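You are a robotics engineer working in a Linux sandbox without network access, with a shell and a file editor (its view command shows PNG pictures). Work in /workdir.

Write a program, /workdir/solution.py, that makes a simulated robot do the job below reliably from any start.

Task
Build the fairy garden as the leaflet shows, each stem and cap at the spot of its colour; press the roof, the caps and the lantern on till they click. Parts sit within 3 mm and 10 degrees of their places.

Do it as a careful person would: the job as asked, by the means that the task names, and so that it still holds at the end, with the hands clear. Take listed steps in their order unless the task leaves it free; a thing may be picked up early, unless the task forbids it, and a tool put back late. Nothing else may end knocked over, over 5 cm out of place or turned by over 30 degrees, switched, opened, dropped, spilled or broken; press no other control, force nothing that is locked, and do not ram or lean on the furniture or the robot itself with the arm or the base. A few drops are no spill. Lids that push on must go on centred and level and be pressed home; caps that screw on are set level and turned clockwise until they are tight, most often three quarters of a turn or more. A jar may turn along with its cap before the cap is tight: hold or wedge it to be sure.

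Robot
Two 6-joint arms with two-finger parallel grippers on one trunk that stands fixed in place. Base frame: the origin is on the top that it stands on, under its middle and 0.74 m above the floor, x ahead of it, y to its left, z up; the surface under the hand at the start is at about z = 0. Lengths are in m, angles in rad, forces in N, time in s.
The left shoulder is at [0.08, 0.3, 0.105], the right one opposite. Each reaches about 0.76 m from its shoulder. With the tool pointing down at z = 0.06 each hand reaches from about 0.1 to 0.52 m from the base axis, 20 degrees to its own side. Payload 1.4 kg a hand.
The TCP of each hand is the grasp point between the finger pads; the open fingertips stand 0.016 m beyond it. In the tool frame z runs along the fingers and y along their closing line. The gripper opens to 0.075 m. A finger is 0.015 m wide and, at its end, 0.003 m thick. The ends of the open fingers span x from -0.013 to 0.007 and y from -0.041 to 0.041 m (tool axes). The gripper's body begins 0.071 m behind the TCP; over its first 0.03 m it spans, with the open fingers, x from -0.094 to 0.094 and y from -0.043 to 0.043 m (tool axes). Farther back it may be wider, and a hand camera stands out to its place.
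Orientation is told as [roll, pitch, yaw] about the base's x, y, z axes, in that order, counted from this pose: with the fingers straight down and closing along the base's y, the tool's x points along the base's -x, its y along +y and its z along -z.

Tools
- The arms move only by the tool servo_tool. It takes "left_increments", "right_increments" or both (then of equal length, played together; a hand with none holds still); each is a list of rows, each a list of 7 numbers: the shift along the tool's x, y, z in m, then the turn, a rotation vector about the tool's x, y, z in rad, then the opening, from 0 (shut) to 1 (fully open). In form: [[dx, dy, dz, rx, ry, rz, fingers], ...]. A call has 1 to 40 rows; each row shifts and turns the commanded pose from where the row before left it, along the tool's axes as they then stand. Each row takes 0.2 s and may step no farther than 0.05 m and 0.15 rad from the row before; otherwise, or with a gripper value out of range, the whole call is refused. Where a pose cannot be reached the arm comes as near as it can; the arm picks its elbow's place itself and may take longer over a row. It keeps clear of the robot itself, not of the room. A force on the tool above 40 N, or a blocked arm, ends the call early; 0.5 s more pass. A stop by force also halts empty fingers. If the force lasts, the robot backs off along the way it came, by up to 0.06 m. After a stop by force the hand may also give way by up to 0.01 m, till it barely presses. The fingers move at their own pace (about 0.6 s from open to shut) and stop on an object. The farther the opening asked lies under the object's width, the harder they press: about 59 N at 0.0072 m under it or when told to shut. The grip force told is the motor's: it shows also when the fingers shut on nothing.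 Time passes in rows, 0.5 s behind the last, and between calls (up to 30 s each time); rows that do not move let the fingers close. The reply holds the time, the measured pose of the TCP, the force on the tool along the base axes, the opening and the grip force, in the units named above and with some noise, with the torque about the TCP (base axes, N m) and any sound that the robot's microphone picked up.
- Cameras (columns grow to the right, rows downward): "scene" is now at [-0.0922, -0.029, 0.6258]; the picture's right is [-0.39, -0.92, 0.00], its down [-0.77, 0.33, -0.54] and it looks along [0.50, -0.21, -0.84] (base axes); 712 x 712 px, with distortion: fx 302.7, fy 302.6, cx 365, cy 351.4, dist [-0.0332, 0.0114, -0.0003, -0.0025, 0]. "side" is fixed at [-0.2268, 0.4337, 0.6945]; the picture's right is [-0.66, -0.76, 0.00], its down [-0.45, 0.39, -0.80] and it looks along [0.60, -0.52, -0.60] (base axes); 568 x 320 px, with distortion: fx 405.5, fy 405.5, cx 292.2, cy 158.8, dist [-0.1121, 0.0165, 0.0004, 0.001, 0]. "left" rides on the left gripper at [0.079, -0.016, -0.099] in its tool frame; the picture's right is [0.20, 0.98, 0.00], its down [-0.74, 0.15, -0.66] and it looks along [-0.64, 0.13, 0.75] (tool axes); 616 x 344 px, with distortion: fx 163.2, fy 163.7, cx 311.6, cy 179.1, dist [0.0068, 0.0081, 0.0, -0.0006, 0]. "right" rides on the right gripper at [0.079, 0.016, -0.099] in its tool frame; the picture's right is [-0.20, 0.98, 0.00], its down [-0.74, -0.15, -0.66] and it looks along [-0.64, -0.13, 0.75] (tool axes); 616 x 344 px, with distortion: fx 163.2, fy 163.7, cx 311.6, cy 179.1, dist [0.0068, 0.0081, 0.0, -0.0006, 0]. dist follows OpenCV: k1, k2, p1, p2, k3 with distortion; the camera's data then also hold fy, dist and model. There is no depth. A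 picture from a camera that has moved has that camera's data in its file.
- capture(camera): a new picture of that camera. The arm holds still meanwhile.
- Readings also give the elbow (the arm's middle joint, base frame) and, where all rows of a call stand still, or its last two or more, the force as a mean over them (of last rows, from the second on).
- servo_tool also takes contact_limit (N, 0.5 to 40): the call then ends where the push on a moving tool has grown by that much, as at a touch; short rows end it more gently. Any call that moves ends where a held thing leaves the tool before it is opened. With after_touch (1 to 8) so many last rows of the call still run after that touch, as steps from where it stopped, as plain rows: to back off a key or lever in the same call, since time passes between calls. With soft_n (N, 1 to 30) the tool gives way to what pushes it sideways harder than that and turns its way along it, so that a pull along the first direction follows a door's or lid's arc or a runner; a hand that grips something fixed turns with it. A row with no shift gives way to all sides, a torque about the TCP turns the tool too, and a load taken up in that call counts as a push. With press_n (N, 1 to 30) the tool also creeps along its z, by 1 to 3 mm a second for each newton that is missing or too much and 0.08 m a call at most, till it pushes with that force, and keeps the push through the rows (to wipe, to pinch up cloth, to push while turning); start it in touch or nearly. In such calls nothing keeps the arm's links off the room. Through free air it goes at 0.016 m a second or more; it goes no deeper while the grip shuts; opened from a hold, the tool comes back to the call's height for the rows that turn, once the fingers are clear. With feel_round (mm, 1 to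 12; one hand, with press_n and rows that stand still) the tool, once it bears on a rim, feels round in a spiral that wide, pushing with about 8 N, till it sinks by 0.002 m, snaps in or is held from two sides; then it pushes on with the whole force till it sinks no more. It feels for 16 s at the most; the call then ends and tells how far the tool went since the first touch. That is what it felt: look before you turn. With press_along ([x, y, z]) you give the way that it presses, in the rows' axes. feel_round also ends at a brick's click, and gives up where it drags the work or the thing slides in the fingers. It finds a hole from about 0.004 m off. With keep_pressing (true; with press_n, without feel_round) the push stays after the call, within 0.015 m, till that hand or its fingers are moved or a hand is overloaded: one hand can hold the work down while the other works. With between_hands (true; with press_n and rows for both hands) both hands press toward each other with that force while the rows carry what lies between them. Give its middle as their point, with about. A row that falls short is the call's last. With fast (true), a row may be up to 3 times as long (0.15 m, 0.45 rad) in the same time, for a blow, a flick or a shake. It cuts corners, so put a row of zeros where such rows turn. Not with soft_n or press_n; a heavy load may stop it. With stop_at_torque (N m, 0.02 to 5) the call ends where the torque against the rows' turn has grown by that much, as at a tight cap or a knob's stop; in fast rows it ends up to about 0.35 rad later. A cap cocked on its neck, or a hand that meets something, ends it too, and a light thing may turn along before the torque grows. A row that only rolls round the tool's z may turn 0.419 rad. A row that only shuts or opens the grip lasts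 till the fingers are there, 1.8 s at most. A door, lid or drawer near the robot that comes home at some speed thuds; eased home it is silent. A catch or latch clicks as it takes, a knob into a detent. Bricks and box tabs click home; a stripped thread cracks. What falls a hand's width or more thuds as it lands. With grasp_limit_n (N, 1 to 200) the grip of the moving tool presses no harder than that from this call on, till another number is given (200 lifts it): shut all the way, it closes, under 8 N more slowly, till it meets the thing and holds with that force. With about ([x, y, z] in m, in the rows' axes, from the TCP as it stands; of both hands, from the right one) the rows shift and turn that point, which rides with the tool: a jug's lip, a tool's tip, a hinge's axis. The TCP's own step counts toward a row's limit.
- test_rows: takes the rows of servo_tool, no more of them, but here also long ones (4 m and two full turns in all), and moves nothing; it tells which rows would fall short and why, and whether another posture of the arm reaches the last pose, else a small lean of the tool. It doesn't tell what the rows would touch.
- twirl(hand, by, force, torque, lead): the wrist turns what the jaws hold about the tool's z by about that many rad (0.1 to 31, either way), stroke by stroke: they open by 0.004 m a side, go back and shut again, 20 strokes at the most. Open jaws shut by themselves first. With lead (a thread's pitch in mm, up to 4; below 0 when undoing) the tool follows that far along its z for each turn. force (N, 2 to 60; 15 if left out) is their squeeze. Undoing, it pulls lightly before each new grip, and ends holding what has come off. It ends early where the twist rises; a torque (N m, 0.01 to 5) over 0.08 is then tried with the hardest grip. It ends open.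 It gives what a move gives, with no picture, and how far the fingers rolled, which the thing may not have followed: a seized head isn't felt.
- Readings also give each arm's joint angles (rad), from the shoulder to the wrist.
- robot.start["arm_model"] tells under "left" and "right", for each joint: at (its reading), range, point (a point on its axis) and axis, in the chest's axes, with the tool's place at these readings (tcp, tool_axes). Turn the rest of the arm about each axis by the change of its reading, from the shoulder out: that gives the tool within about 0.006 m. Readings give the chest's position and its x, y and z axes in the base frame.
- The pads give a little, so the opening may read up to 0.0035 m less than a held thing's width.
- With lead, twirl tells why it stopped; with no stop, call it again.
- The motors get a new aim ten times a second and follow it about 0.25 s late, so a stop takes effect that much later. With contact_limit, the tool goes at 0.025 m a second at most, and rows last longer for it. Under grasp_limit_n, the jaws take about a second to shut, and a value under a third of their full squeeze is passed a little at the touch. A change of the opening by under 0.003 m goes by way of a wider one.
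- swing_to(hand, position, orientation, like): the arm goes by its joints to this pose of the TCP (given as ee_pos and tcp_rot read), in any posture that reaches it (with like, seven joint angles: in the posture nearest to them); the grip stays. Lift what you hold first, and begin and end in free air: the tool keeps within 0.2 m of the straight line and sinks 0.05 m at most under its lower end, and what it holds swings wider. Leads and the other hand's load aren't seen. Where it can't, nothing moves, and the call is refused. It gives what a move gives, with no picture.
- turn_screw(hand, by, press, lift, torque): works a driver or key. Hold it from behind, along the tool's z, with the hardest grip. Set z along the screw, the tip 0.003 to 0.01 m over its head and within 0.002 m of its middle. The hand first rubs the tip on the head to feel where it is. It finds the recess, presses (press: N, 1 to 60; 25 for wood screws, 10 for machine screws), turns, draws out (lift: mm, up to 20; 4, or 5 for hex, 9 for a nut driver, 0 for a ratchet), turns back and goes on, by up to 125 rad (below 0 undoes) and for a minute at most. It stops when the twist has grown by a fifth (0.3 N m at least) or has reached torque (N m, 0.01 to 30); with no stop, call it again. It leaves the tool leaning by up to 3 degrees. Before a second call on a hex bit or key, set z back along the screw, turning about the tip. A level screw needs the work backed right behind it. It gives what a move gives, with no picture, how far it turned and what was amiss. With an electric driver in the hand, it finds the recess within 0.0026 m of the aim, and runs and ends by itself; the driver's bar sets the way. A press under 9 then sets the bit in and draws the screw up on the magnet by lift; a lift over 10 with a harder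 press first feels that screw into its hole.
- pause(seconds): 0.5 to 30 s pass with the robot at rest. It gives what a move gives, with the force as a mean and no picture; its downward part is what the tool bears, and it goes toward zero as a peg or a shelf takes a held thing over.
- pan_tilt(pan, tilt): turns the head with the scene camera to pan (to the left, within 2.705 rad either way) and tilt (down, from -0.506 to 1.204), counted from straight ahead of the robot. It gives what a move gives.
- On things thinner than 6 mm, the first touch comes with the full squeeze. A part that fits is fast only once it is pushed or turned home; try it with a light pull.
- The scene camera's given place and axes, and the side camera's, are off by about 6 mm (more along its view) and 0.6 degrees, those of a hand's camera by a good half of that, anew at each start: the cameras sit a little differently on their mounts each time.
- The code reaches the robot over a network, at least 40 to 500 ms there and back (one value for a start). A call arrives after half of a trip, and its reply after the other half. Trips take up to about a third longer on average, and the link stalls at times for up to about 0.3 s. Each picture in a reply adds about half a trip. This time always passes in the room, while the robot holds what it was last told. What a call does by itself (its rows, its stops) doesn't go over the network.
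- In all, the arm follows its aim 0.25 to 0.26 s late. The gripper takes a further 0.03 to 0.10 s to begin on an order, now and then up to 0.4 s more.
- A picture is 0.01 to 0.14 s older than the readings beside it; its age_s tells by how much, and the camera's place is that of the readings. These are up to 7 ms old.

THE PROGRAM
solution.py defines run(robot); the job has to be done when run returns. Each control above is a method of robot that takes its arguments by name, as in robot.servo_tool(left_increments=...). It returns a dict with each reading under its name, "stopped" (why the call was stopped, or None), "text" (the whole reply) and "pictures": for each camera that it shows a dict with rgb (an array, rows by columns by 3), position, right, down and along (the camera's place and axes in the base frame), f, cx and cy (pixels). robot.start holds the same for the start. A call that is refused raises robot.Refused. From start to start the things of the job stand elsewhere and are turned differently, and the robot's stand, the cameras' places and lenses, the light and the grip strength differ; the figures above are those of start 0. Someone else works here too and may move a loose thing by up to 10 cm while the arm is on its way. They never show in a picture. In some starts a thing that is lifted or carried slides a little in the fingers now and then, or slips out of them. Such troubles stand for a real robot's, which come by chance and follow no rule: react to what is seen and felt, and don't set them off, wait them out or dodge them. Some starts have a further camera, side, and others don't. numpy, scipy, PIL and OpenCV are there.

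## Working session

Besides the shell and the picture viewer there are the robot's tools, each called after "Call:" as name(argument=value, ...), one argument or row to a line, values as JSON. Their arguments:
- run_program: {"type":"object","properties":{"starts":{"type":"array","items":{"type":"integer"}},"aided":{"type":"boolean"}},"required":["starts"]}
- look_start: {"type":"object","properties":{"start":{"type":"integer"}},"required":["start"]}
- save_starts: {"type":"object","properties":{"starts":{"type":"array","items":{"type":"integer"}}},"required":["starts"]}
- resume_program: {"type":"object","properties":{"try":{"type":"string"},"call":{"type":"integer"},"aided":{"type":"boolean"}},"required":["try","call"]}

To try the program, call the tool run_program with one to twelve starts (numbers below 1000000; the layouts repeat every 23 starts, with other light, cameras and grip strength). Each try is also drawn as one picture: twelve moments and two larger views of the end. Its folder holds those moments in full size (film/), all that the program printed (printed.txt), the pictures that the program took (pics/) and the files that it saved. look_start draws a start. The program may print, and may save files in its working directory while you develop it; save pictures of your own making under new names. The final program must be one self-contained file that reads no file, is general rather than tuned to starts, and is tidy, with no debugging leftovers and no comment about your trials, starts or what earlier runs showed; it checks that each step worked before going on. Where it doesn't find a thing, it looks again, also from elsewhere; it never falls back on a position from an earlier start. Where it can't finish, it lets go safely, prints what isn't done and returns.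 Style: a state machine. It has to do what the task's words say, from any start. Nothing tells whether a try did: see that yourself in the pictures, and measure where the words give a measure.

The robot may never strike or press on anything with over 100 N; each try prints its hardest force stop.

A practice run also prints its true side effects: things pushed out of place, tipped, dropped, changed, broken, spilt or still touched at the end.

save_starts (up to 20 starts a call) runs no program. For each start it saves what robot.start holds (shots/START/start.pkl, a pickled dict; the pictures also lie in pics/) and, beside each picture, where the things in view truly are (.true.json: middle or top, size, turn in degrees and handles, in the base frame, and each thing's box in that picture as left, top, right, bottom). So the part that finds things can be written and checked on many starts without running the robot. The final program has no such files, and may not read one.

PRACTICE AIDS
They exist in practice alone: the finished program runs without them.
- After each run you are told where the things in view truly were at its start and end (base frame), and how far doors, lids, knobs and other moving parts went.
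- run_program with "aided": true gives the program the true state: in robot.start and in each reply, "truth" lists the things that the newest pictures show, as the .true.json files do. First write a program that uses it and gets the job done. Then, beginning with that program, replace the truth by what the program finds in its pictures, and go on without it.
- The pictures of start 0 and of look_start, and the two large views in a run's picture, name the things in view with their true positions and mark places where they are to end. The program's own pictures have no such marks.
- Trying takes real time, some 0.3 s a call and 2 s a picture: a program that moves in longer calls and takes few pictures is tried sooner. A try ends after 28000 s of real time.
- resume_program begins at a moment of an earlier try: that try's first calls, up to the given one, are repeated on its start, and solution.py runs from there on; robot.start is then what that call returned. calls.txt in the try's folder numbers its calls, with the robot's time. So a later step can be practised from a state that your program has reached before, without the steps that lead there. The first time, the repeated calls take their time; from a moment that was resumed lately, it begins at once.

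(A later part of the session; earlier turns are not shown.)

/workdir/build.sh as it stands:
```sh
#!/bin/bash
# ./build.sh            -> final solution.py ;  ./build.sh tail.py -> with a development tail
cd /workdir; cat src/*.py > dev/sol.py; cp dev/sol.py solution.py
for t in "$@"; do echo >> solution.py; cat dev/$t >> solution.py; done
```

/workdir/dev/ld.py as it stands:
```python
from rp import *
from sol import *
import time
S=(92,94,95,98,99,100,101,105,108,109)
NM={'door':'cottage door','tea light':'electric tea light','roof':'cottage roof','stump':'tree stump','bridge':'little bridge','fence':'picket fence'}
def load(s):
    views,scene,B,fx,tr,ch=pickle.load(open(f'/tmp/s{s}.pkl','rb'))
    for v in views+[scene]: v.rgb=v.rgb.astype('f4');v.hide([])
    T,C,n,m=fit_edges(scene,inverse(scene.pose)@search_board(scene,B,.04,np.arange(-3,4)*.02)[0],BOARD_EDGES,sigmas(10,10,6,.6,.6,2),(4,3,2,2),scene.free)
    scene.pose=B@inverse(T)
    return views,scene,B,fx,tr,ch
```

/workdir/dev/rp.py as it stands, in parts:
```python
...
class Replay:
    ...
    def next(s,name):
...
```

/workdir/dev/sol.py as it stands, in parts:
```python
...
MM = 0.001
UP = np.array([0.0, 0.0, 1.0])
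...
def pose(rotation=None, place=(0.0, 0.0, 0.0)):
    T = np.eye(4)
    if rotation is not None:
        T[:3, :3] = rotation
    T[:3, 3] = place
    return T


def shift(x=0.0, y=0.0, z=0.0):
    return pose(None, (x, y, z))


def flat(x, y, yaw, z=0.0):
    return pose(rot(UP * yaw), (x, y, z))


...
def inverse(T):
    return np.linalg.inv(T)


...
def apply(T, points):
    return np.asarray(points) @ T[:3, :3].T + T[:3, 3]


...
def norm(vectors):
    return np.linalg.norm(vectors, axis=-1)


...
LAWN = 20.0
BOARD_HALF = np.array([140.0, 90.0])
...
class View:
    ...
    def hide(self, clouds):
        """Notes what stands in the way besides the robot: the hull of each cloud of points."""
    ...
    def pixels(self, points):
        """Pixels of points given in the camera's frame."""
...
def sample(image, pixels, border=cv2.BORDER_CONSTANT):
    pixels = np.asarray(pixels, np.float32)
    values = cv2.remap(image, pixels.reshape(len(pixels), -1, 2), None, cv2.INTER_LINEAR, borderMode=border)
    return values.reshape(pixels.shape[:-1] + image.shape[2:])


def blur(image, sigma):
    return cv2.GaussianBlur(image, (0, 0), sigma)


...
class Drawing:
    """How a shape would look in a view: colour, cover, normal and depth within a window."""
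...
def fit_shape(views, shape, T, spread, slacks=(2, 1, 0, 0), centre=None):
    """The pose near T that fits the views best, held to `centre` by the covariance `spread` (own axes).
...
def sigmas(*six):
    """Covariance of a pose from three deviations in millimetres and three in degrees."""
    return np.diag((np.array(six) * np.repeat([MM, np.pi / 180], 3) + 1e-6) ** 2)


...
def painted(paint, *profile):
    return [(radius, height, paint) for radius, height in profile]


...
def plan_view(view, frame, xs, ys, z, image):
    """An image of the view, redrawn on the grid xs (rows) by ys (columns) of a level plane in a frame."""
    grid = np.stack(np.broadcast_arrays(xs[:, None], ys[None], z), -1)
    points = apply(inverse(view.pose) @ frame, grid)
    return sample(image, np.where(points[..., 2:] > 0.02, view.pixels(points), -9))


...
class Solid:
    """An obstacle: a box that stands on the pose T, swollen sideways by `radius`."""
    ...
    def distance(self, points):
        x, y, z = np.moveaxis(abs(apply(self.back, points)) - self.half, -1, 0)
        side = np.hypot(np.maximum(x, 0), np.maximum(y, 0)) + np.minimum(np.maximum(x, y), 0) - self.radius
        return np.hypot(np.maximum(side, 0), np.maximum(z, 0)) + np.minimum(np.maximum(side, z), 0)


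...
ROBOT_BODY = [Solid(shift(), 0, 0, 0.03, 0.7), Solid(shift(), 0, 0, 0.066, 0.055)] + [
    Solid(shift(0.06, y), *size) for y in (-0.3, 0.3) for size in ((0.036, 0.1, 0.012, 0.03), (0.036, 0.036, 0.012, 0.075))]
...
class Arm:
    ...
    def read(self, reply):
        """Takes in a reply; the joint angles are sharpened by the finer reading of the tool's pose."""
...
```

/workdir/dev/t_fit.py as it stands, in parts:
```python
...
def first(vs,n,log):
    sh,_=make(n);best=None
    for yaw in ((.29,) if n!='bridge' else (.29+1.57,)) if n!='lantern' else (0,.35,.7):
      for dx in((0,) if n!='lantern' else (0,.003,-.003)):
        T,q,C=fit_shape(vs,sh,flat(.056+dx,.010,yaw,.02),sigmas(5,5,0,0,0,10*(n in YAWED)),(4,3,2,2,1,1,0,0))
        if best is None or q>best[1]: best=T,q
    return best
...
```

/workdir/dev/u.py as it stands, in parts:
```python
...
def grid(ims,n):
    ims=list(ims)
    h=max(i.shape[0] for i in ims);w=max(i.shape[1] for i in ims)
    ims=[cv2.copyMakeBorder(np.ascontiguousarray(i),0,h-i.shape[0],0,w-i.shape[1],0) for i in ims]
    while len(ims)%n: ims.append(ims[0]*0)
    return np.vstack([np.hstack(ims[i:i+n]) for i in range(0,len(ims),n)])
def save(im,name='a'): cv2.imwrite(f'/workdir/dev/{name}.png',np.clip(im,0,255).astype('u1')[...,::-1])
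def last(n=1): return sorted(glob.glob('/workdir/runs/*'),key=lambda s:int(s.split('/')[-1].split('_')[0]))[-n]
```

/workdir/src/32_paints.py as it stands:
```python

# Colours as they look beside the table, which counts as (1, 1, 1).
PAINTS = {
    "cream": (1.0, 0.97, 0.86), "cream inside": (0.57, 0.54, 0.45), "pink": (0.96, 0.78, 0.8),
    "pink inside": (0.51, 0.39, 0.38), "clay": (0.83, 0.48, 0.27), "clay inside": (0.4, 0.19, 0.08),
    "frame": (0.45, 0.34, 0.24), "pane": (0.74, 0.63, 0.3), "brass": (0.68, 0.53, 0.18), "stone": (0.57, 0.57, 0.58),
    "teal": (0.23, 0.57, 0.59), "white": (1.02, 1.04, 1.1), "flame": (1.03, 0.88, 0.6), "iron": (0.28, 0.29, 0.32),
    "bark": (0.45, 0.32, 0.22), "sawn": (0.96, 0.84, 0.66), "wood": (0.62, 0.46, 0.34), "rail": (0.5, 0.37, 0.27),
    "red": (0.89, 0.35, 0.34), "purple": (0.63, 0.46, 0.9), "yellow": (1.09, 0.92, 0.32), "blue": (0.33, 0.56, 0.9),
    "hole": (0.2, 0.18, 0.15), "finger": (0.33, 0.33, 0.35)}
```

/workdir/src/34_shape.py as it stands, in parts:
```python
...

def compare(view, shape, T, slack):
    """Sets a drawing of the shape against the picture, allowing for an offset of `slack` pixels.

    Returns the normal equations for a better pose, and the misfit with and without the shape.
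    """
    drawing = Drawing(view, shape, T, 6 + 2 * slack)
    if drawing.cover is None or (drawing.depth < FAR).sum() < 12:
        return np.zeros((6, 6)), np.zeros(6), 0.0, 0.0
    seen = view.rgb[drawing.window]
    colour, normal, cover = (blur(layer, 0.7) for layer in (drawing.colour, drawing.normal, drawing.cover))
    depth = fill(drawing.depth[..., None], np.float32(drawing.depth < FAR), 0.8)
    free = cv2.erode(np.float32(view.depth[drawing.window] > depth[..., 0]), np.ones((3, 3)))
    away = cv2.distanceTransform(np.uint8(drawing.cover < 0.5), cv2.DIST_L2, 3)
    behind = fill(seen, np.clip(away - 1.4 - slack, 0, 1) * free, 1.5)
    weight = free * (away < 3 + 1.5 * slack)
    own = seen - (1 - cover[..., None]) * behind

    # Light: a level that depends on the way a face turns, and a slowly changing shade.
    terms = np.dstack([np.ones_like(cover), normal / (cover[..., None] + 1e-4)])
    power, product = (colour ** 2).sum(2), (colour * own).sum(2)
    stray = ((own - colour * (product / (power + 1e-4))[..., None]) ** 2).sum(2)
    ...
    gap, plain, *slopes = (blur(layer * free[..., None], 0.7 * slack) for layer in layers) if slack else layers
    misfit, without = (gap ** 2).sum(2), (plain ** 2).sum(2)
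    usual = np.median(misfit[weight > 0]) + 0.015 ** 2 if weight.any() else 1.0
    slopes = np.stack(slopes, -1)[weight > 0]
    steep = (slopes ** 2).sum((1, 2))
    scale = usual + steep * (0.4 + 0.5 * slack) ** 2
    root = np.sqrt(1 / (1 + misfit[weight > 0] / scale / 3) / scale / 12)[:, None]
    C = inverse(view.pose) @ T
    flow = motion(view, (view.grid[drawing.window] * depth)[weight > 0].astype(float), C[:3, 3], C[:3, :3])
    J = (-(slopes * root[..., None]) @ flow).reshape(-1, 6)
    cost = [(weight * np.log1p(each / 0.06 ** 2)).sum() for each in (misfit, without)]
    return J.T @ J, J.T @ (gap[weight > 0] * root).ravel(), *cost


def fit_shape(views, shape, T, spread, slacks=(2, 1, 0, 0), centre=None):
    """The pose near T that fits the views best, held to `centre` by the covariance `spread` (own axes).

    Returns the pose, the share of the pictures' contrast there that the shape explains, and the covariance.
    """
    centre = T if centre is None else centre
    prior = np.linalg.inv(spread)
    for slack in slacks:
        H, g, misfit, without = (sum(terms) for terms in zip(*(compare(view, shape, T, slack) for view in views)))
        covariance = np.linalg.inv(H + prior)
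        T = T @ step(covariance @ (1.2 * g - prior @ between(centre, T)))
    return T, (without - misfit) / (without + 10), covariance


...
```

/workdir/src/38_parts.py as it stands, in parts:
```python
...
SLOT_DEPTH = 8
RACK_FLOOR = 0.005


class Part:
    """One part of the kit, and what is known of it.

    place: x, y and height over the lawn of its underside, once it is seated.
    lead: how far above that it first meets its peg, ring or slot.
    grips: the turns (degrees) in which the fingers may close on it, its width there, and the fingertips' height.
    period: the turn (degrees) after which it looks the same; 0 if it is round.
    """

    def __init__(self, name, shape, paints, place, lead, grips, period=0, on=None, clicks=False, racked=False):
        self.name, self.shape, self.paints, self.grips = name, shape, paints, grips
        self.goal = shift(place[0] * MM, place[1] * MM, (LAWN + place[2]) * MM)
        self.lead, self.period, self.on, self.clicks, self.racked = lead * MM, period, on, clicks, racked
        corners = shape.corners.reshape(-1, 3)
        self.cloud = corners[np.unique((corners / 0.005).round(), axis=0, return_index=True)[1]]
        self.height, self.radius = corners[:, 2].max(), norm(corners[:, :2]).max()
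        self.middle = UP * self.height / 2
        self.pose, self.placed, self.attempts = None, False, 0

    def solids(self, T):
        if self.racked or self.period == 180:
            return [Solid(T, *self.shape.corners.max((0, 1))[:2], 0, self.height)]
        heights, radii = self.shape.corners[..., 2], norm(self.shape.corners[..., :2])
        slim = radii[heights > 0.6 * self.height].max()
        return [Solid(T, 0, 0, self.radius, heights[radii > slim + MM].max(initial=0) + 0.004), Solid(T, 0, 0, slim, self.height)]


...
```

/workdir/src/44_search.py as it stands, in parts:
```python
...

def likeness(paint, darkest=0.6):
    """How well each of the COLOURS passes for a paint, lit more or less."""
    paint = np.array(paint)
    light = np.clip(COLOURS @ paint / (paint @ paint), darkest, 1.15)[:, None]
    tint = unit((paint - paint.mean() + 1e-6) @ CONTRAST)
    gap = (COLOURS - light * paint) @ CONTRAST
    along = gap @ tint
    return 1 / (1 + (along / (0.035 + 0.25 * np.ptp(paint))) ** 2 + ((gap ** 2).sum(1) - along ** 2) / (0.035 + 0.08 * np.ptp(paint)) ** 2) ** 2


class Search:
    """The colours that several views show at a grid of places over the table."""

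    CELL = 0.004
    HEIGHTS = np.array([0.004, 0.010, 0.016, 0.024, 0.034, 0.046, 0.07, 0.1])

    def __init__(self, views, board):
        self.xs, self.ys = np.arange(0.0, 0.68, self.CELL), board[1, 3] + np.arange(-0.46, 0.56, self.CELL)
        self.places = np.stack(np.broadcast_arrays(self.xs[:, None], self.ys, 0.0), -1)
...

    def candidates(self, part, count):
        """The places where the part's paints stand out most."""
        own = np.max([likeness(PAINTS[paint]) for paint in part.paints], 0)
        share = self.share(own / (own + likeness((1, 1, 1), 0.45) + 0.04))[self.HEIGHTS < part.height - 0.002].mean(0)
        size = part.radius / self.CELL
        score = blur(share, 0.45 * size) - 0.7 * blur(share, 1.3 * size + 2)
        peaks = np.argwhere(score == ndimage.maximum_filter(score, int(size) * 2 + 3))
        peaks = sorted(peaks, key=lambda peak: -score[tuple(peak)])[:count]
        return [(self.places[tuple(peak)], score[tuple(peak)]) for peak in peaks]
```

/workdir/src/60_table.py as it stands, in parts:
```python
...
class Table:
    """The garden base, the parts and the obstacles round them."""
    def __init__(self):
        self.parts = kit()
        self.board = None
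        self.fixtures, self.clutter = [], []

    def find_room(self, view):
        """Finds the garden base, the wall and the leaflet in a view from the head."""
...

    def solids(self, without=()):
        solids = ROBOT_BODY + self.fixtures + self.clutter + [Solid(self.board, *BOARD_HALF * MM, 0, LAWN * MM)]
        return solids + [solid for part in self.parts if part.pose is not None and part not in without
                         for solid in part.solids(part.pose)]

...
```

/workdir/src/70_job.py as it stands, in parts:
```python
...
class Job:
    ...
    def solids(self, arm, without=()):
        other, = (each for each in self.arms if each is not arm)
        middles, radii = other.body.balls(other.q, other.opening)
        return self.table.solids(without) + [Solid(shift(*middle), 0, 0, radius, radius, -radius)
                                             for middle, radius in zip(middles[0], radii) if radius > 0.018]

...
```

View /workdir/dev/a.png

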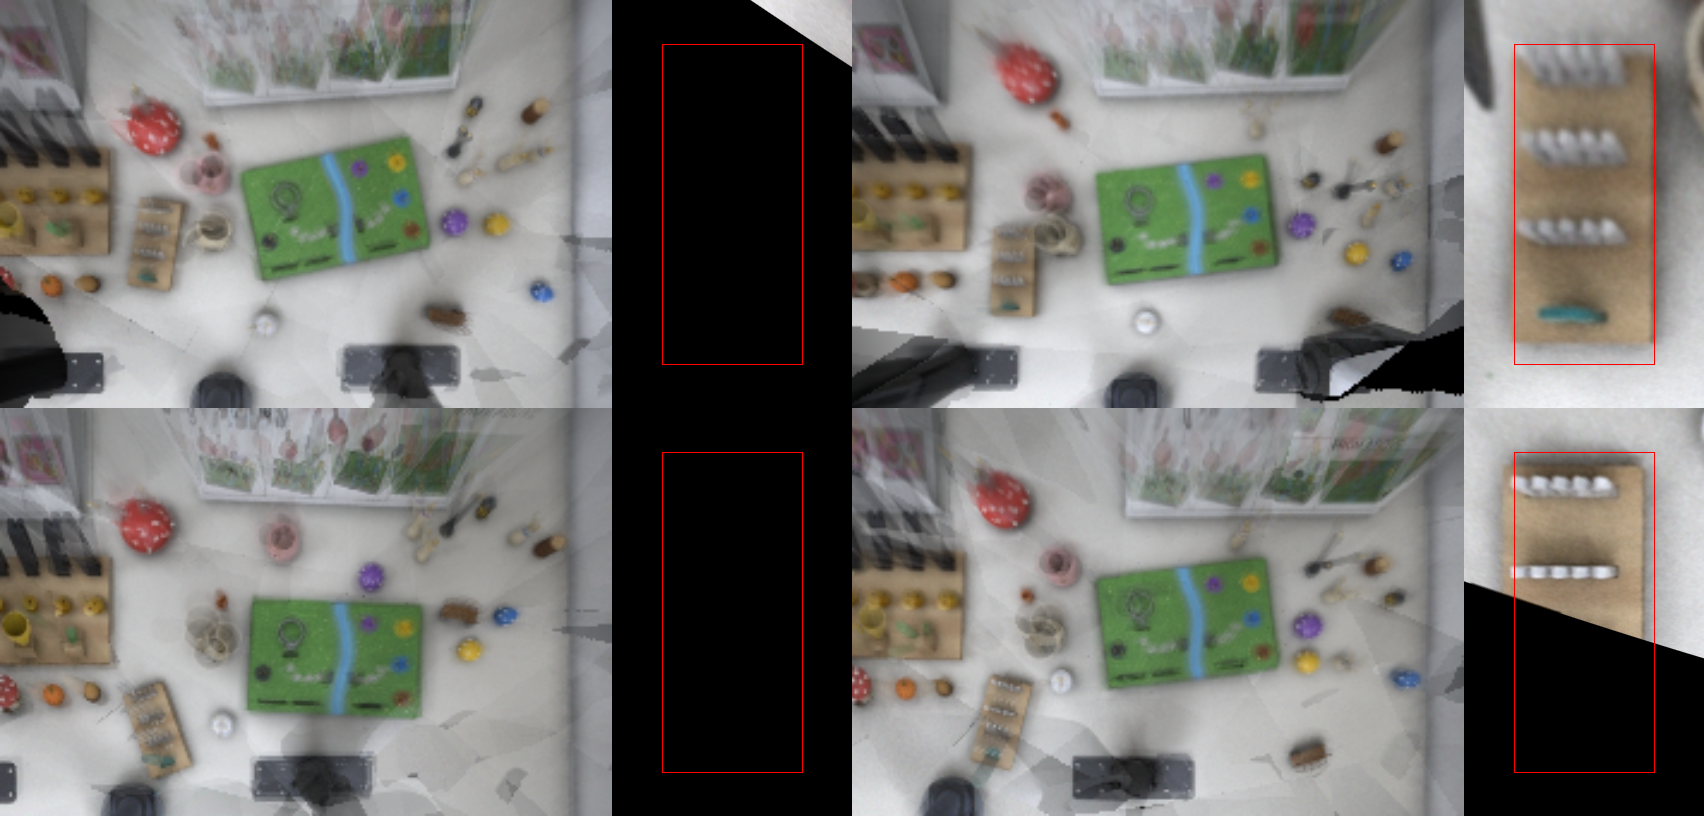

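```bash
cd /workdir && python - <<'E'
p='src/44_search.py';s=open(p).read()
a=s.index('    def candidates')
s=s[:a]+'''    def painted(self, paints):
        own = np.max([likeness(PAINTS[paint]) for paint in paints], 0)
        return self.share(own / (own + TABLE_LIKENESS + 0.04))

    def clear_of(self, solids, gap):
        points = self.places.reshape(1, -1, 3) + UP * 0.01
        return np.all([solid.distance(points) > gap for solid in solids], 0).reshape(self.places.shape[:2])

    def candidates(self, part, allowed, count):
        """The places where the part's paints stand out most."""
        share = self.painted(part.paints)[self.HEIGHTS < part.height - 0.002].mean(0)
        size = part.radius / self.CELL
        score = (blur(share, 0.6 * size) - 0.7 * blur(share, 1.3 * size + 2)) * allowed
        peaks = np.argwhere((score == ndimage.maximum_filter(score, int(size) * 2 + 3)) & (score > 0.06))
        return [self.places[tuple(peak)] for peak in sorted(peaks, key=lambda peak: -score[tuple(peak)])[:count]]

    def rack(self):
        """The wooden rack's pose; its y points away from the robot."""
        wood = self.painted(["rack"])[1]
        offsets = np.pad(np.indices((53, 53)).transpose(1, 2, 0) - 26, ((0, 0), (0, 0), (0, 1))) * self.CELL
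        best = 0.15, None
        for yaw in np.radians(np.arange(-150, -29, 2)):
            outside = Solid(flat(0, 0, yaw), *RACK_HALF, 0, 1, -1).distance(offsets)
            inner, outer = np.clip(0.5 - outside / self.CELL, 0, 1), np.clip(4 - outside / self.CELL, 0, 1)
            scores = cv2.filter2D(wood, -1, inner / inner.sum() - (outer - inner) / (outer - inner).sum())
            if scores.max() > best[0]:
                best = scores.max(), flat(*self.places.reshape(-1, 3)[scores.argmax(), :2], yaw)
        return best[1]

    def strangers(self, allowed):
        """Solids round whatever else stands on the table."""
        filled = (self.share(np.minimum(3 * TABLE_LIKENESS, 1)) < 0.2) & (self.weights.sum(0) > 0.1) & allowed
        solids = []
        for layer, top in zip(np.logical_and.accumulate(filled), [*self.HEIGHTS[1:], 0.12]):
            layer = cv2.morphologyEx(np.uint8(layer), cv2.MORPH_OPEN, np.ones((3, 3)))
            for outline in cv2.findContours(layer.T.copy(), cv2.RETR_EXTERNAL, cv2.CHAIN_APPROX_SIMPLE)[0]:
                middle, size, degrees = cv2.minAreaRect(outline)
                T = flat(*self.places[0, 0, :2] + np.array(middle) * self.CELL, np.radians(degrees))
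                solids.append(Solid(T, *(np.array(size) + 1) * self.CELL / 2, 0, top))
        return solids

'''
s=s.replace('''class Search:''','''TABLE_LIKENESS = likeness((1, 1, 1), 0.45)


class Search:''')
open(p,'w').write(s)
p='src/32_paints.py';s=open(p).read()
s=s.replace('"hole": (0.2','"rack": (0.86, 0.71, 0.53), "hole": (0.2');open(p,'w').write(s)
p='src/38_parts.py';s=open(p).read()
s=s.replace('RACK_FLOOR = 0.005\n','RACK_HALF, RACK_FLOOR, RACK_TOP = (0.034, 0.073), 0.005, 0.013\nRACK_SLOTS = (-0.06, -0.02, 0.02, 0.06)\n');open(p,'w').write(s)
p='src/60_table.py';s=open(p).read()
s=s.rstrip()+'''

    def unhide(self, view, part=None):
        """Marks in a view what all the parts but one hide."""
        view.hide([apply(each.pose, each.cloud) for each in self.parts if each.pose is not None and each is not part])

    def match(self, part, views, T):
        """Fits a part that stands about at T to the views that show it best: its pose and how well it fits."""
        def worth(view):
            points = apply(inverse(view.pose) @ T, part.cloud)
            away = norm(points.mean(0))
            shown = (sample(view.depth, view.pixels(points)) > points[:, 2].clip(0.03)).mean()
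            return shown ** 2 * view.focal[0] / max(away, 0.2) * np.sqrt(view.pose[2, 3] / away)

        views = sorted(views, key=worth)[-3:]
        spread = sigmas(10, 10, 0.5, 0, 0, 12 if part.flat_sided else 0)
        T, quality, _ = fit_shape(views, part.shape, T, spread, (5, 3, 2, 1) if part.radius > 0.02 else (3, 2, 1))
        if quality > 0.05:
            T, quality, _ = fit_shape(views, part.shape, T, spread, (1, 1, 0))
        return T, quality

    def find_parts(self, views):
        """Seeks the parts whose places aren't known."""
        search = Search(views, self.board)
        if self.rack is None:
            self.rack = search.rack()
        found = []
        for view in views:
            self.unhide(view)
        allowed = search.clear_of(self.known(), 0.004)
        for part in {part.name: part for part in self.parts if part.pose is None}.values():
            yaws = np.radians([-90, -60, -120, 0] if part.flat_sided else [-90])
            guesses = [flat(*place[:2], yaw) for place in search.candidates(part, allowed, 6) for yaw in yaws]
            if part.racked and self.rack is not None:
                guesses = [self.rack @ shift(0, y, RACK_FLOOR) for y in RACK_SLOTS]
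            found += [(part.name, *self.match(part, views, T)) for T in guesses]
        self.found = found
        for name, T, quality in sorted(found, key=lambda each: -each[2]):
            part = next((part for part in self.parts if part.name == name and part.pose is None), None)
            if part and quality > 0.2 and min(solid.distance(apply(T, UP * 0.015)) for solid in self.known()) > 0.003:
                part.pose, part.quality = T, quality
        self.clutter = search.strangers(search.clear_of(self.known(), 0.016))

'''
s=s.replace('''    def solids(self, without=()):
        solids = ROBOT_BODY + self.fixtures + self.clutter + [Solid(self.board, *BOARD_HALF * MM, 0, LAWN * MM)]
''','''    def known(self, without=()):
        """The solids of everything that has been recognised."""
        solids = ROBOT_BODY + self.fixtures + [Solid(self.board, *BOARD_HALF * MM, 0, LAWN * MM)]
        solids += [] if self.rack is None else [Solid(self.rack, *RACK_HALF, 0, RACK_TOP)]
''').replace("self.board = None","self.board = self.rack = None")
open(p,'w').write(s)
p='src/70_job.py';s=open(p).read()
s=s.replace("self.table.solids(without) + [Solid(shift(*middle), 0, 0, radius, radius, -radius)\n                                             for","self.table.known(without) + self.table.clutter + [\n            Solid(shift(*middle), 0, 0, radius, radius, -radius) for");open(p,'w').write(s)
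p='src/38_parts.py';s=open(p).read()
s=s.replace("        if self.racked or self.period == 180:","        if self.flat_sided:").replace("        self.middle = UP","        self.flat_sided = racked or period == 180\n        self.middle = UP");open(p,'w').write(s)
E
./build.sh; cd dev; export OMP_NUM_THREADS=1 OPENBLAS_NUM_THREADS=1; cat > t8.py <<'E'
from ld import *
import sys
ims=[]
for s in [int(a) for a in sys.argv[1:]] or S:
    views,scene,B,fx,tr,ch=load(s);t=time.time();Tb=Table();Tb.find_room(scene);Tb.board=B;Tb.find_parts(views+[scene]);out=''
    for p in Tb.parts:
        if p.pose is None: out+=f'**{p.name} NONE** ';continue
        tt=[x['centre'][:2] for x in tr if x['name']==NM.get(p.name,p.name)]
        rival=max([q for n,T,q in Tb.found if (n==p.name and n!='fence' and norm(T[:3,3]-p.pose[:3,3])>.015) or (n!=p.name and norm(T[:3,3]-p.pose[:3,3])<.015)],default=0)
        d=norm(p.pose[:2,3]-np.array(tt)).min()*1000 if tt else 0
        out+=f'{p.name[:4]} {p.quality*100:.0f}/{rival*100:.0f}'+(f' **{d:.0f}mm** ' if d>7 else ' ')
    print(s,round(time.time()-t,1),len(Tb.clutter),out)
    im=np.ascontiguousarray(plan_view(scene,shift(0,B[1,3]),np.arange(.66,0,-.002),np.arange(.56,-.44,-.002),.01,scene.rgb)*190)
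    for k,so in enumerate(Tb.clutter+Tb.known()):
        c=apply(so.pose,np.array([(-1,-1,0),(1,-1,0),(1,1,0),(-1,1,0)])*(so.half+so.radius));h=so.half[2]*2
        cv2.polylines(im,[np.int32(np.c_[(B[1,3]+.56-c[:,1]),.66-c[:,0]]/.002)],True,(0,0,255) if k>=len(Tb.clutter) else (255,255-min(h*2500,255),0))
    ims.append(im)
save(grid(ims,4))
E
python t8.py
```

```text
92 6.9 65 door 27/4 tea  66/-14 lowe 63/15 uppe 76/32 roof 66/-3 chim 55/33 lamp 73/59 tall 64/26 medi 35/26 shor 47/8 **lantern NONE** purp 71/4 yell 60/21 blue 48/-3 stum 81/44 brid 72/34 fenc 40/-47 fenc 38/-69 fenc 30/-129 
94 6.8 49 door 37/-13 tea  80/16 lowe 63/16 uppe 78/21 roof 71/-19 chim 57/27 lamp 85/49 tall 57/23 medi 61/23 **short stem NONE** lant 65/33 purp 72/-10 yell 68/30 blue 52/-3 stum 75/43 brid 57/36 fenc 42/-92 fenc 30/-107 fenc 25/-122 
95 7.0 73 door 26/2 tea  77/-7 lowe 69/25 uppe 76/25 roof 62/-2 chim 61/37 lamp 82/42 tall 57/28 medi 45/28 **short stem NONE** lant 73/39 purp 73/-1 yell 66/25 blue 58/-1 stum 82/52 brid 68/52 fenc 47/-79 fenc 45/-64 fenc 35/-148 
98 7.5 54 door 34/2 tea  71/-5 lowe 53/39 uppe 75/39 roof 63/-39 chim 65/19 lamp 68/50 tall 60/21 medi 37/21 shor 29/6 lant 61/48 purp 70/-22 yell 63/21 blue 59/-4 stum 78/50 brid 74/47 fenc 36/-76 fenc 33/-79 fenc 25/-72 
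99 7.2 55 door 42/-5 tea  58/47 lowe 49/16 uppe 71/25 roof 66/-17 chim 58/31 lamp 78/50 tall 64/28 medi 46/28 shor 48/10 **lantern NONE** purp 73/-11 yell 66/26 blue 57/1 stum 74/30 brid 71/30 fenc 32/-68 fenc 27/-63 **fence NONE** 
100 7.3 42 door 42/-29 tea  59/47 lowe 57/16 uppe 73/28 roof 66/-14 chim 54/30 lamp 72/44 tall 66/41 medi 63/41 shor 61/16 lant 63/33 purp 69/-37 yell 68/20 blue 60/-1 stum 77/43 brid 54/26 fenc 34/-29 fenc 31/-49 fenc 29/0 **49mm** 
101 6.7 40 door 46/-2 **tea light NONE** lowe 45/26 uppe 72/30 roof 64/-24 chim 64/33 lamp 78/50 tall 64/31 medi 59/31 shor 45/17 lant 60/50 purp 69/-11 yell 64/25 blue 56/4 stum 79/35 brid 71/35 fenc 38/-93 fenc 36/-93 fenc 26/-123 
105 7.5 74 **door NONE** tea  73/-14 lowe 60/32 uppe 80/32 roof 64/-6 chim 58/25 lamp 79/45 tall 53/33 medi 69/33 shor 43/15 lant 64/42 purp 72/-9 yell 64/24 blue 58/-9 stum 81/40 brid 68/31 fenc 30/-85 fenc 25/-115 **7mm** **fence NONE** 
108 6.9 52 door 46/-7 tea  72/-8 lowe 69/22 uppe 81/28 roof 67/-12 chim 64/36 lamp 82/44 tall 56/18 medi 65/18 **short stem NONE** lant 61/43 purp 68/1 yell 66/25 blue 54/9 stum 73/40 brid 68/31 fenc 38/-82 fenc 35/-76 fenc 24/-106 
109 6.8 66 **door NONE** tea  79/12 lowe 53/3 uppe 69/45 roof 66/-31 chim 66/30 lamp 83/52 tall 63/31 medi 60/31 **short stem NONE** lant 47/52 purp 65/-4 yell 62/35 blue 53/-2 stum 76/32 brid 60/19 fenc 50/-109 fenc 48/-123 fenc 32/-187 
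```

View /workdir/dev/a.png

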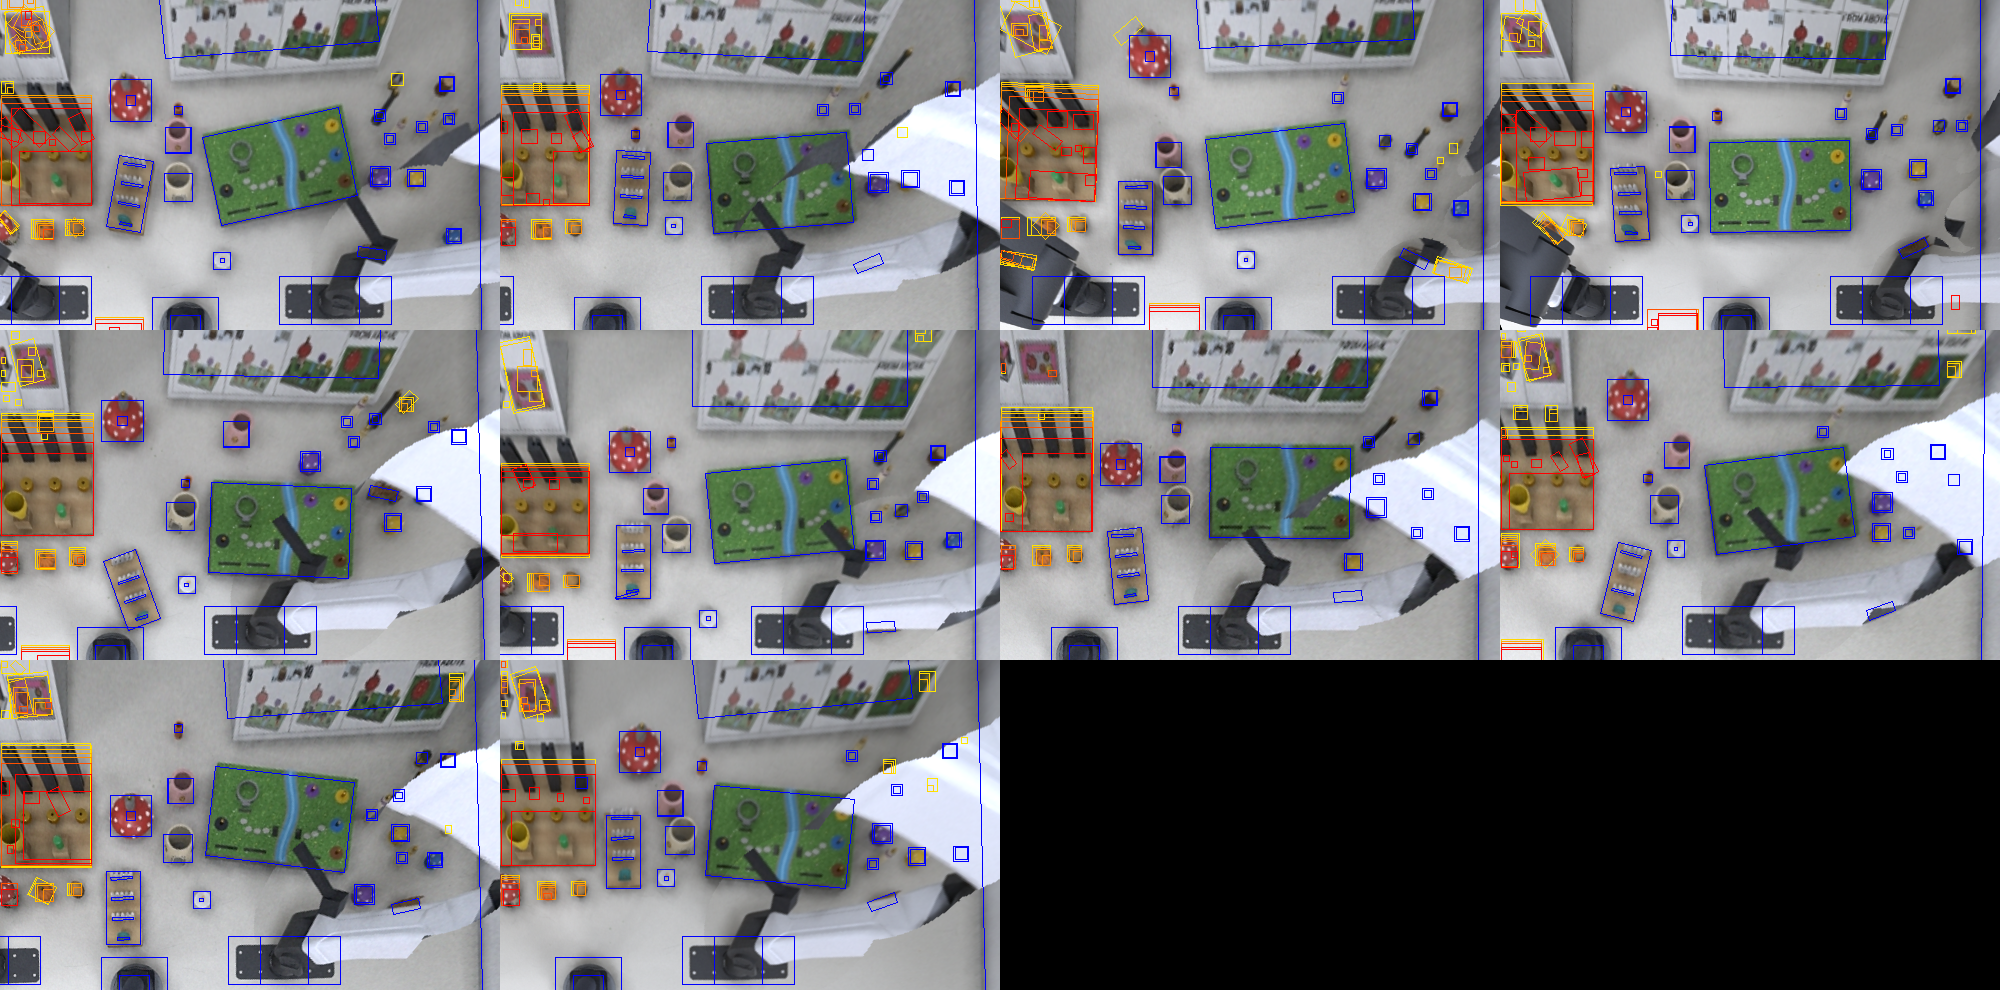

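```bash
cd /workdir && python - <<'E'
p='src/34_shape.py';s=open(p).read()
s=s.replace("def compare(view, shape, T, slack):","def compare(view, shape, T, slack, floor=-1.0):")
s=s.replace('''    Returns the normal equations for a better pose,''','''    What lies under the height `floor` counts as hidden.
    Returns the normal equations for a better pose,''')
s=s.replace('''    free = cv2.erode(np.float32(view.depth[drawing.window] > depth[..., 0]), np.ones((3, 3)))
''','''    surface = view.grid[drawing.window] * depth
    free = (view.depth[drawing.window] > depth[..., 0]) & (surface @ view.pose[2, :3] + view.pose[2, 3] > floor)
    free = cv2.erode(np.float32(free), np.ones((3, 3)))
''')
s=s.replace("(view.grid[drawing.window] * depth)[weight > 0]","surface[weight > 0]")
s=s.replace("slacks=(2, 1, 0, 0), centre=None):","slacks=(2, 1, 0, 0), centre=None, floor=-1.0):").replace("compare(view, shape, T, slack) for view in views","compare(view, shape, T, slack, floor) for view in views")
open(p,'w').write(s)
p='src/44_search.py';s=open(p).read()
s=s.replace("def likeness(paint, darkest=0.6):","def likeness(paint, darkest=0.6, brightest=1.15):").replace("darkest, 1.15)","darkest, brightest)").replace("likeness((1, 1, 1), 0.45)","likeness((1, 1, 1), 0.45, 1.3)")
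s=s.replace("& (self.weights.sum(0) > 0.1) & allowed","& ((self.weights > 0.02).sum(0) > 1) & allowed")
open(p,'w').write(s)
p='src/60_table.py';s=open(p).read()
a=s.index('        T, quality, _ = fit_shape(views, part.shape, T, spread, (5')
s=s[:a]+'''        for slacks in ((5, 3, 2, 1) if part.radius > 0.02 else (3, 2, 1), (1, 1, 0)):
            T, quality, _ = fit_shape(views, part.shape, T, spread, slacks, floor=self.floor(T))
            if quality < 0.05:
                break
        return T, quality

    def floor(self, T):
        """The height under which a part that stands at T is hidden in a slot."""
        return RACK_TOP if 0.003 < T[2, 3] < 0.008 else LAWN * MM if 0.008 < T[2, 3] < 0.017 else -1.0

    def find_parts(self, views):
        """Seeks the parts whose places aren't known, the surest first."""
        search = Search(views, self.board)
        if self.rack is None:
            self.rack = search.rack()
        trays = [solid for solid in search.strangers(search.clear_of(self.known(), 0.016)) if solid.half[:2].min() > 0.06]
        self.found = []
        for least in (0.8, 0.65, 0.5):
            for view in views:
                self.unhide(view)
            allowed, found = search.clear_of(self.known() + trays[:len(trays) * (least > 0.5)], 0.006), []
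            for part in {part.name: part for part in self.parts if part.pose is None}.values():
                yaws = np.radians([-90, -60, -120, 0] if part.flat_sided else [-90])
                guesses = [flat(*place[:2], yaw) for place in search.candidates(part, allowed, 4) for yaw in yaws]
                if part.racked and self.rack is not None:
                    guesses = [self.rack @ shift(x, y, RACK_FLOOR) for y in RACK_SLOTS for x in (-0.003, 0.003)]
                matches = [self.match(part, views, T) for T in guesses]
                found += [(quality / part.usual_fit, part.name, T) for T, quality in matches]
            self.found += found
            for quality, name, T in sorted(found, key=lambda each: -each[0]):
                part = next((part for part in self.parts if part.name == name and part.pose is None), None)
                taken = [norm(other.pose[:3, 3] - T[:3, 3]) < 0.02 for other in self.parts if other.pose is not None]
                if part and quality > least and not any(taken):
                    part.pose, part.quality = T, quality
        self.clutter = search.strangers(search.clear_of(self.known(), 0.016) & search.clear_of(ROBOT_BODY, 0.05))

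'''
open(p,'w').write(s)
p='src/38_parts.py';s=open(p).read()
s=s.replace("        self.middle = UP","        self.usual_fit = USUAL_FITS.get(name, 0.62)\n        self.middle = UP")
s=s.replace("\n\nclass Part:",'''
# The share of a picture's contrast that a part's plain shape explains, where it is not about 0.62.
USUAL_FITS = {"lamp post": 0.8, "stump": 0.78, "upper storey": 0.75, "tea light": 0.72, "bridge": 0.7, "lantern": 0.68,
              "short stem": 0.52, "door": 0.5, "fence": 0.5}


class Part:''');open(p,'w').write(s)
E
./build.sh; cd dev; export OMP_NUM_THREADS=1 OPENBLAS_NUM_THREADS=1; sed -i 's/for n,T,q in Tb.found/for q,n,T in Tb.found/' t8.py; python t8.py
```

```text
92 5.8 53 door 85/-10 tea  92/45 lowe 102/20 uppe 101/43 roof 106/-4 chim 89/54 lamp 92/87 tall 103/42 medi 56/42 shor 90/15 lant 77/87 purp 114/7 yell 97/26 blue 78/-21 stum 104/56 brid 102/43 fenc 101/-155 fenc 101/-113 fenc 100/-247 
94 5.8 48 door 106/-13 tea  111/26 lowe 103/14 uppe 104/14 roof 114/-31 chim 92/43 lamp 106/48 tall 92/36 medi 98/36 **short stem NONE** lant 95/48 purp 116/-18 yell 110/24 blue 83/-5 stum 97/55 brid 82/47 fenc 117/-195 fenc 81/-214 fenc 80/-234 
95 5.8 52 door 82/2 tea  107/54 lowe 111/40 uppe 102/29 roof 100/-4 chim 99/60 lamp 102/57 tall 92/44 medi 71/44 **short stem NONE** lant 108/57 purp 117/-2 yell 106/31 blue 93/-1 stum 105/67 brid 96/67 fenc 124/-99 fenc 119/-138 fenc 114/-305 
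98 6.4 38 door 105/26 tea  98/67 lowe 85/52 uppe 99/52 roof 102/-65 chim 105/21 lamp 86/71 tall 96/34 medi 56/34 **short stem NONE** lant 90/71 purp 114/-35 yell 102/33 blue 95/-6 stum 101/64 brid 105/61 fenc 108/-116 fenc 101/-137 fenc 94/-150 
99 6.6 48 door 115/-6 tea  81/65 lowe 79/22 uppe 95/22 roof 107/-28 chim 94/59 lamp 98/57 tall 103/46 medi 74/46 **short stem NONE** lant 80/57 purp 117/-18 yell 107/0 blue 92/-18 stum 95/42 brid 102/40 fenc 94/-126 fenc 92/-112 fenc 75/-109 
100 6.4 35 door 121/37 tea  82/65 lowe 92/21 uppe 98/37 roof 106/-22 chim 88/49 lamp 90/48 tall 107/66 medi 101/66 shor 117/32 lant 92/48 purp 112/-63 yell 110/29 blue 96/-2 stum 99/55 brid 78/37 fenc 98/-56 fenc 85/-97 fenc 95/-176 
101 5.8 38 door 119/19 tea  87/53 lowe 73/34 uppe 96/34 roof 103/-39 chim 103/54 lamp 97/73 tall 103/50 medi 94/50 shor 87/32 lant 88/73 purp 111/-44 yell 102/35 blue 90/6 stum 101/45 brid 102/45 fenc 102/-200 fenc 97/-195 fenc 76/-210 
105 7.1 58 door 56/32 tea  101/13 lowe 97/43 uppe 106/43 roof 103/-9 chim 94/38 lamp 98/62 tall 85/54 medi 111/54 shor 82/29 lant 95/62 purp 115/-19 yell 103/22 blue 93/-44 stum 104/52 brid 97/40 fenc 113/-136 fenc 108/-142 fenc 65/-256 **8mm** 
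108 6.1 47 door 116/-6 tea  100/9 lowe 112/30 uppe 108/30 roof 108/-20 chim 103/58 lamp 103/63 tall 90/28 medi 106/34 **short stem NONE** lant 90/63 purp 110/-58 yell 106/20 blue 87/-15 stum 94/52 brid 97/39 fenc 98/-206 fenc 92/-207 **fence NONE** 
109 6.3 53 door 67/-20 tea  110/33 lowe 86/5 uppe 92/17 roof 106/-50 chim 106/49 lamp 103/43 tall 102/49 medi 97/49 shor 78/8 lant 80/43 purp 105/-7 yell 101/21 blue 86/-4 stum 97/55 brid 86/33 fenc 129/-227 fenc 93/-127 **fence NONE** 
```

```bash
cd /workdir/dev; export OMP_NUM_THREADS=1 OPENBLAS_NUM_THREADS=1; cat > ov.py <<'E'
from u import *
from sol import *
def overlay(v,shape,T,n=200,pad=8,line=True):
    d=Drawing(v,shape,T,pad)
    if d.cover is None: return np.zeros((n,n,3))
    im=v.rgb[d.window];k=n/max(im.shape[:2]);im=cv2.resize(im,None,fx=k,fy=k,interpolation=cv2.INTER_CUBIC)*200;c=np.uint8(cv2.resize(d.cover,None,fx=k,fy=k,interpolation=cv2.INTER_CUBIC)>.5)
    if line:
        e=(c-cv2.erode(c,np.ones((2,2))))|(cv2.dilate(c,np.ones((2,2)))-c);e[::2]=0;im[e>0]=(255,0,255)
    return im[::-1,::-1] if v.size[0]!=v.size[1] else im
E
cat > t9.py <<'E'
from ld import *
from ov import overlay
import sol
ims=[];fs=sol.fit_shape;last={}
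def spy(views,*a,**k): last['v']=views;return fs(views,*a,**k)
sol.fit_shape=spy
for s,n in((94,'short stem'),(95,'short stem'),(98,'short stem'),(99,'short stem'),(108,'short stem'),(92,'medium stem'),(108,'fence'),(109,'fence'),(105,'door')):
    views,scene,B,fx,tr,ch=load(s);Tb=Table();Tb.board=B;p=[p for p in Tb.parts if p.name==n][0];x=[x for x in tr if x['name']==NM.get(n,n)][-1]
    T,q=Tb.match(p,views+[scene],flat(*x['centre'][:2],np.radians(x['yaw']),.005*p.racked));print(s,n,round(q,2),(T[:2,3]-x['centre'][:2])*1000,[round(fs([v],p.shape,T,sigmas(5,5,.5,0,0,0),floor=Tb.floor(T))[1],2) for v in last['v']])
    ims+=[overlay(v,p.shape,T,150) for v in last['v']]
save(grid(ims,9))
E
python t9.py
```

```text
94 short stem 0.56 [ 3.0679 -1.1349] [np.float32(0.68), np.float32(0.6), np.float32(0.59)]
95 short stem 0.51 [-0.305  -0.8534] [np.float32(0.49), np.float32(0.5), np.float32(0.54)]
98 short stem 0.56 [-0.0289 -0.7421] [np.float32(0.6), np.float32(0.35), np.float32(0.4)]
99 short stem 0.48 [0.604  2.0326] [np.float32(0.59), np.float32(0.44), np.float32(0.49)]
108 short stem 0.4 [ 3.7665 -1.9847] [np.float32(0.5), np.float32(0.47), np.float32(0.48)]
92 medium stem 0.58 [ 1.3936 -1.6663] [np.float32(0.49), np.float32(0.59), np.float32(0.63)]
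108 fence 0.22 [-0.2717 -4.8386] [np.float32(0.28), np.float32(0.12), np.float32(0.34)]
109 fence 0.46 [-2.3324 -0.3158] [np.float32(0.33), np.float32(0.53), np.float32(0.41)]
105 door 0.24 [1.8739 5.2751] [np.float32(-18.51), np.float32(0.54), np.float32(0.48)]
```

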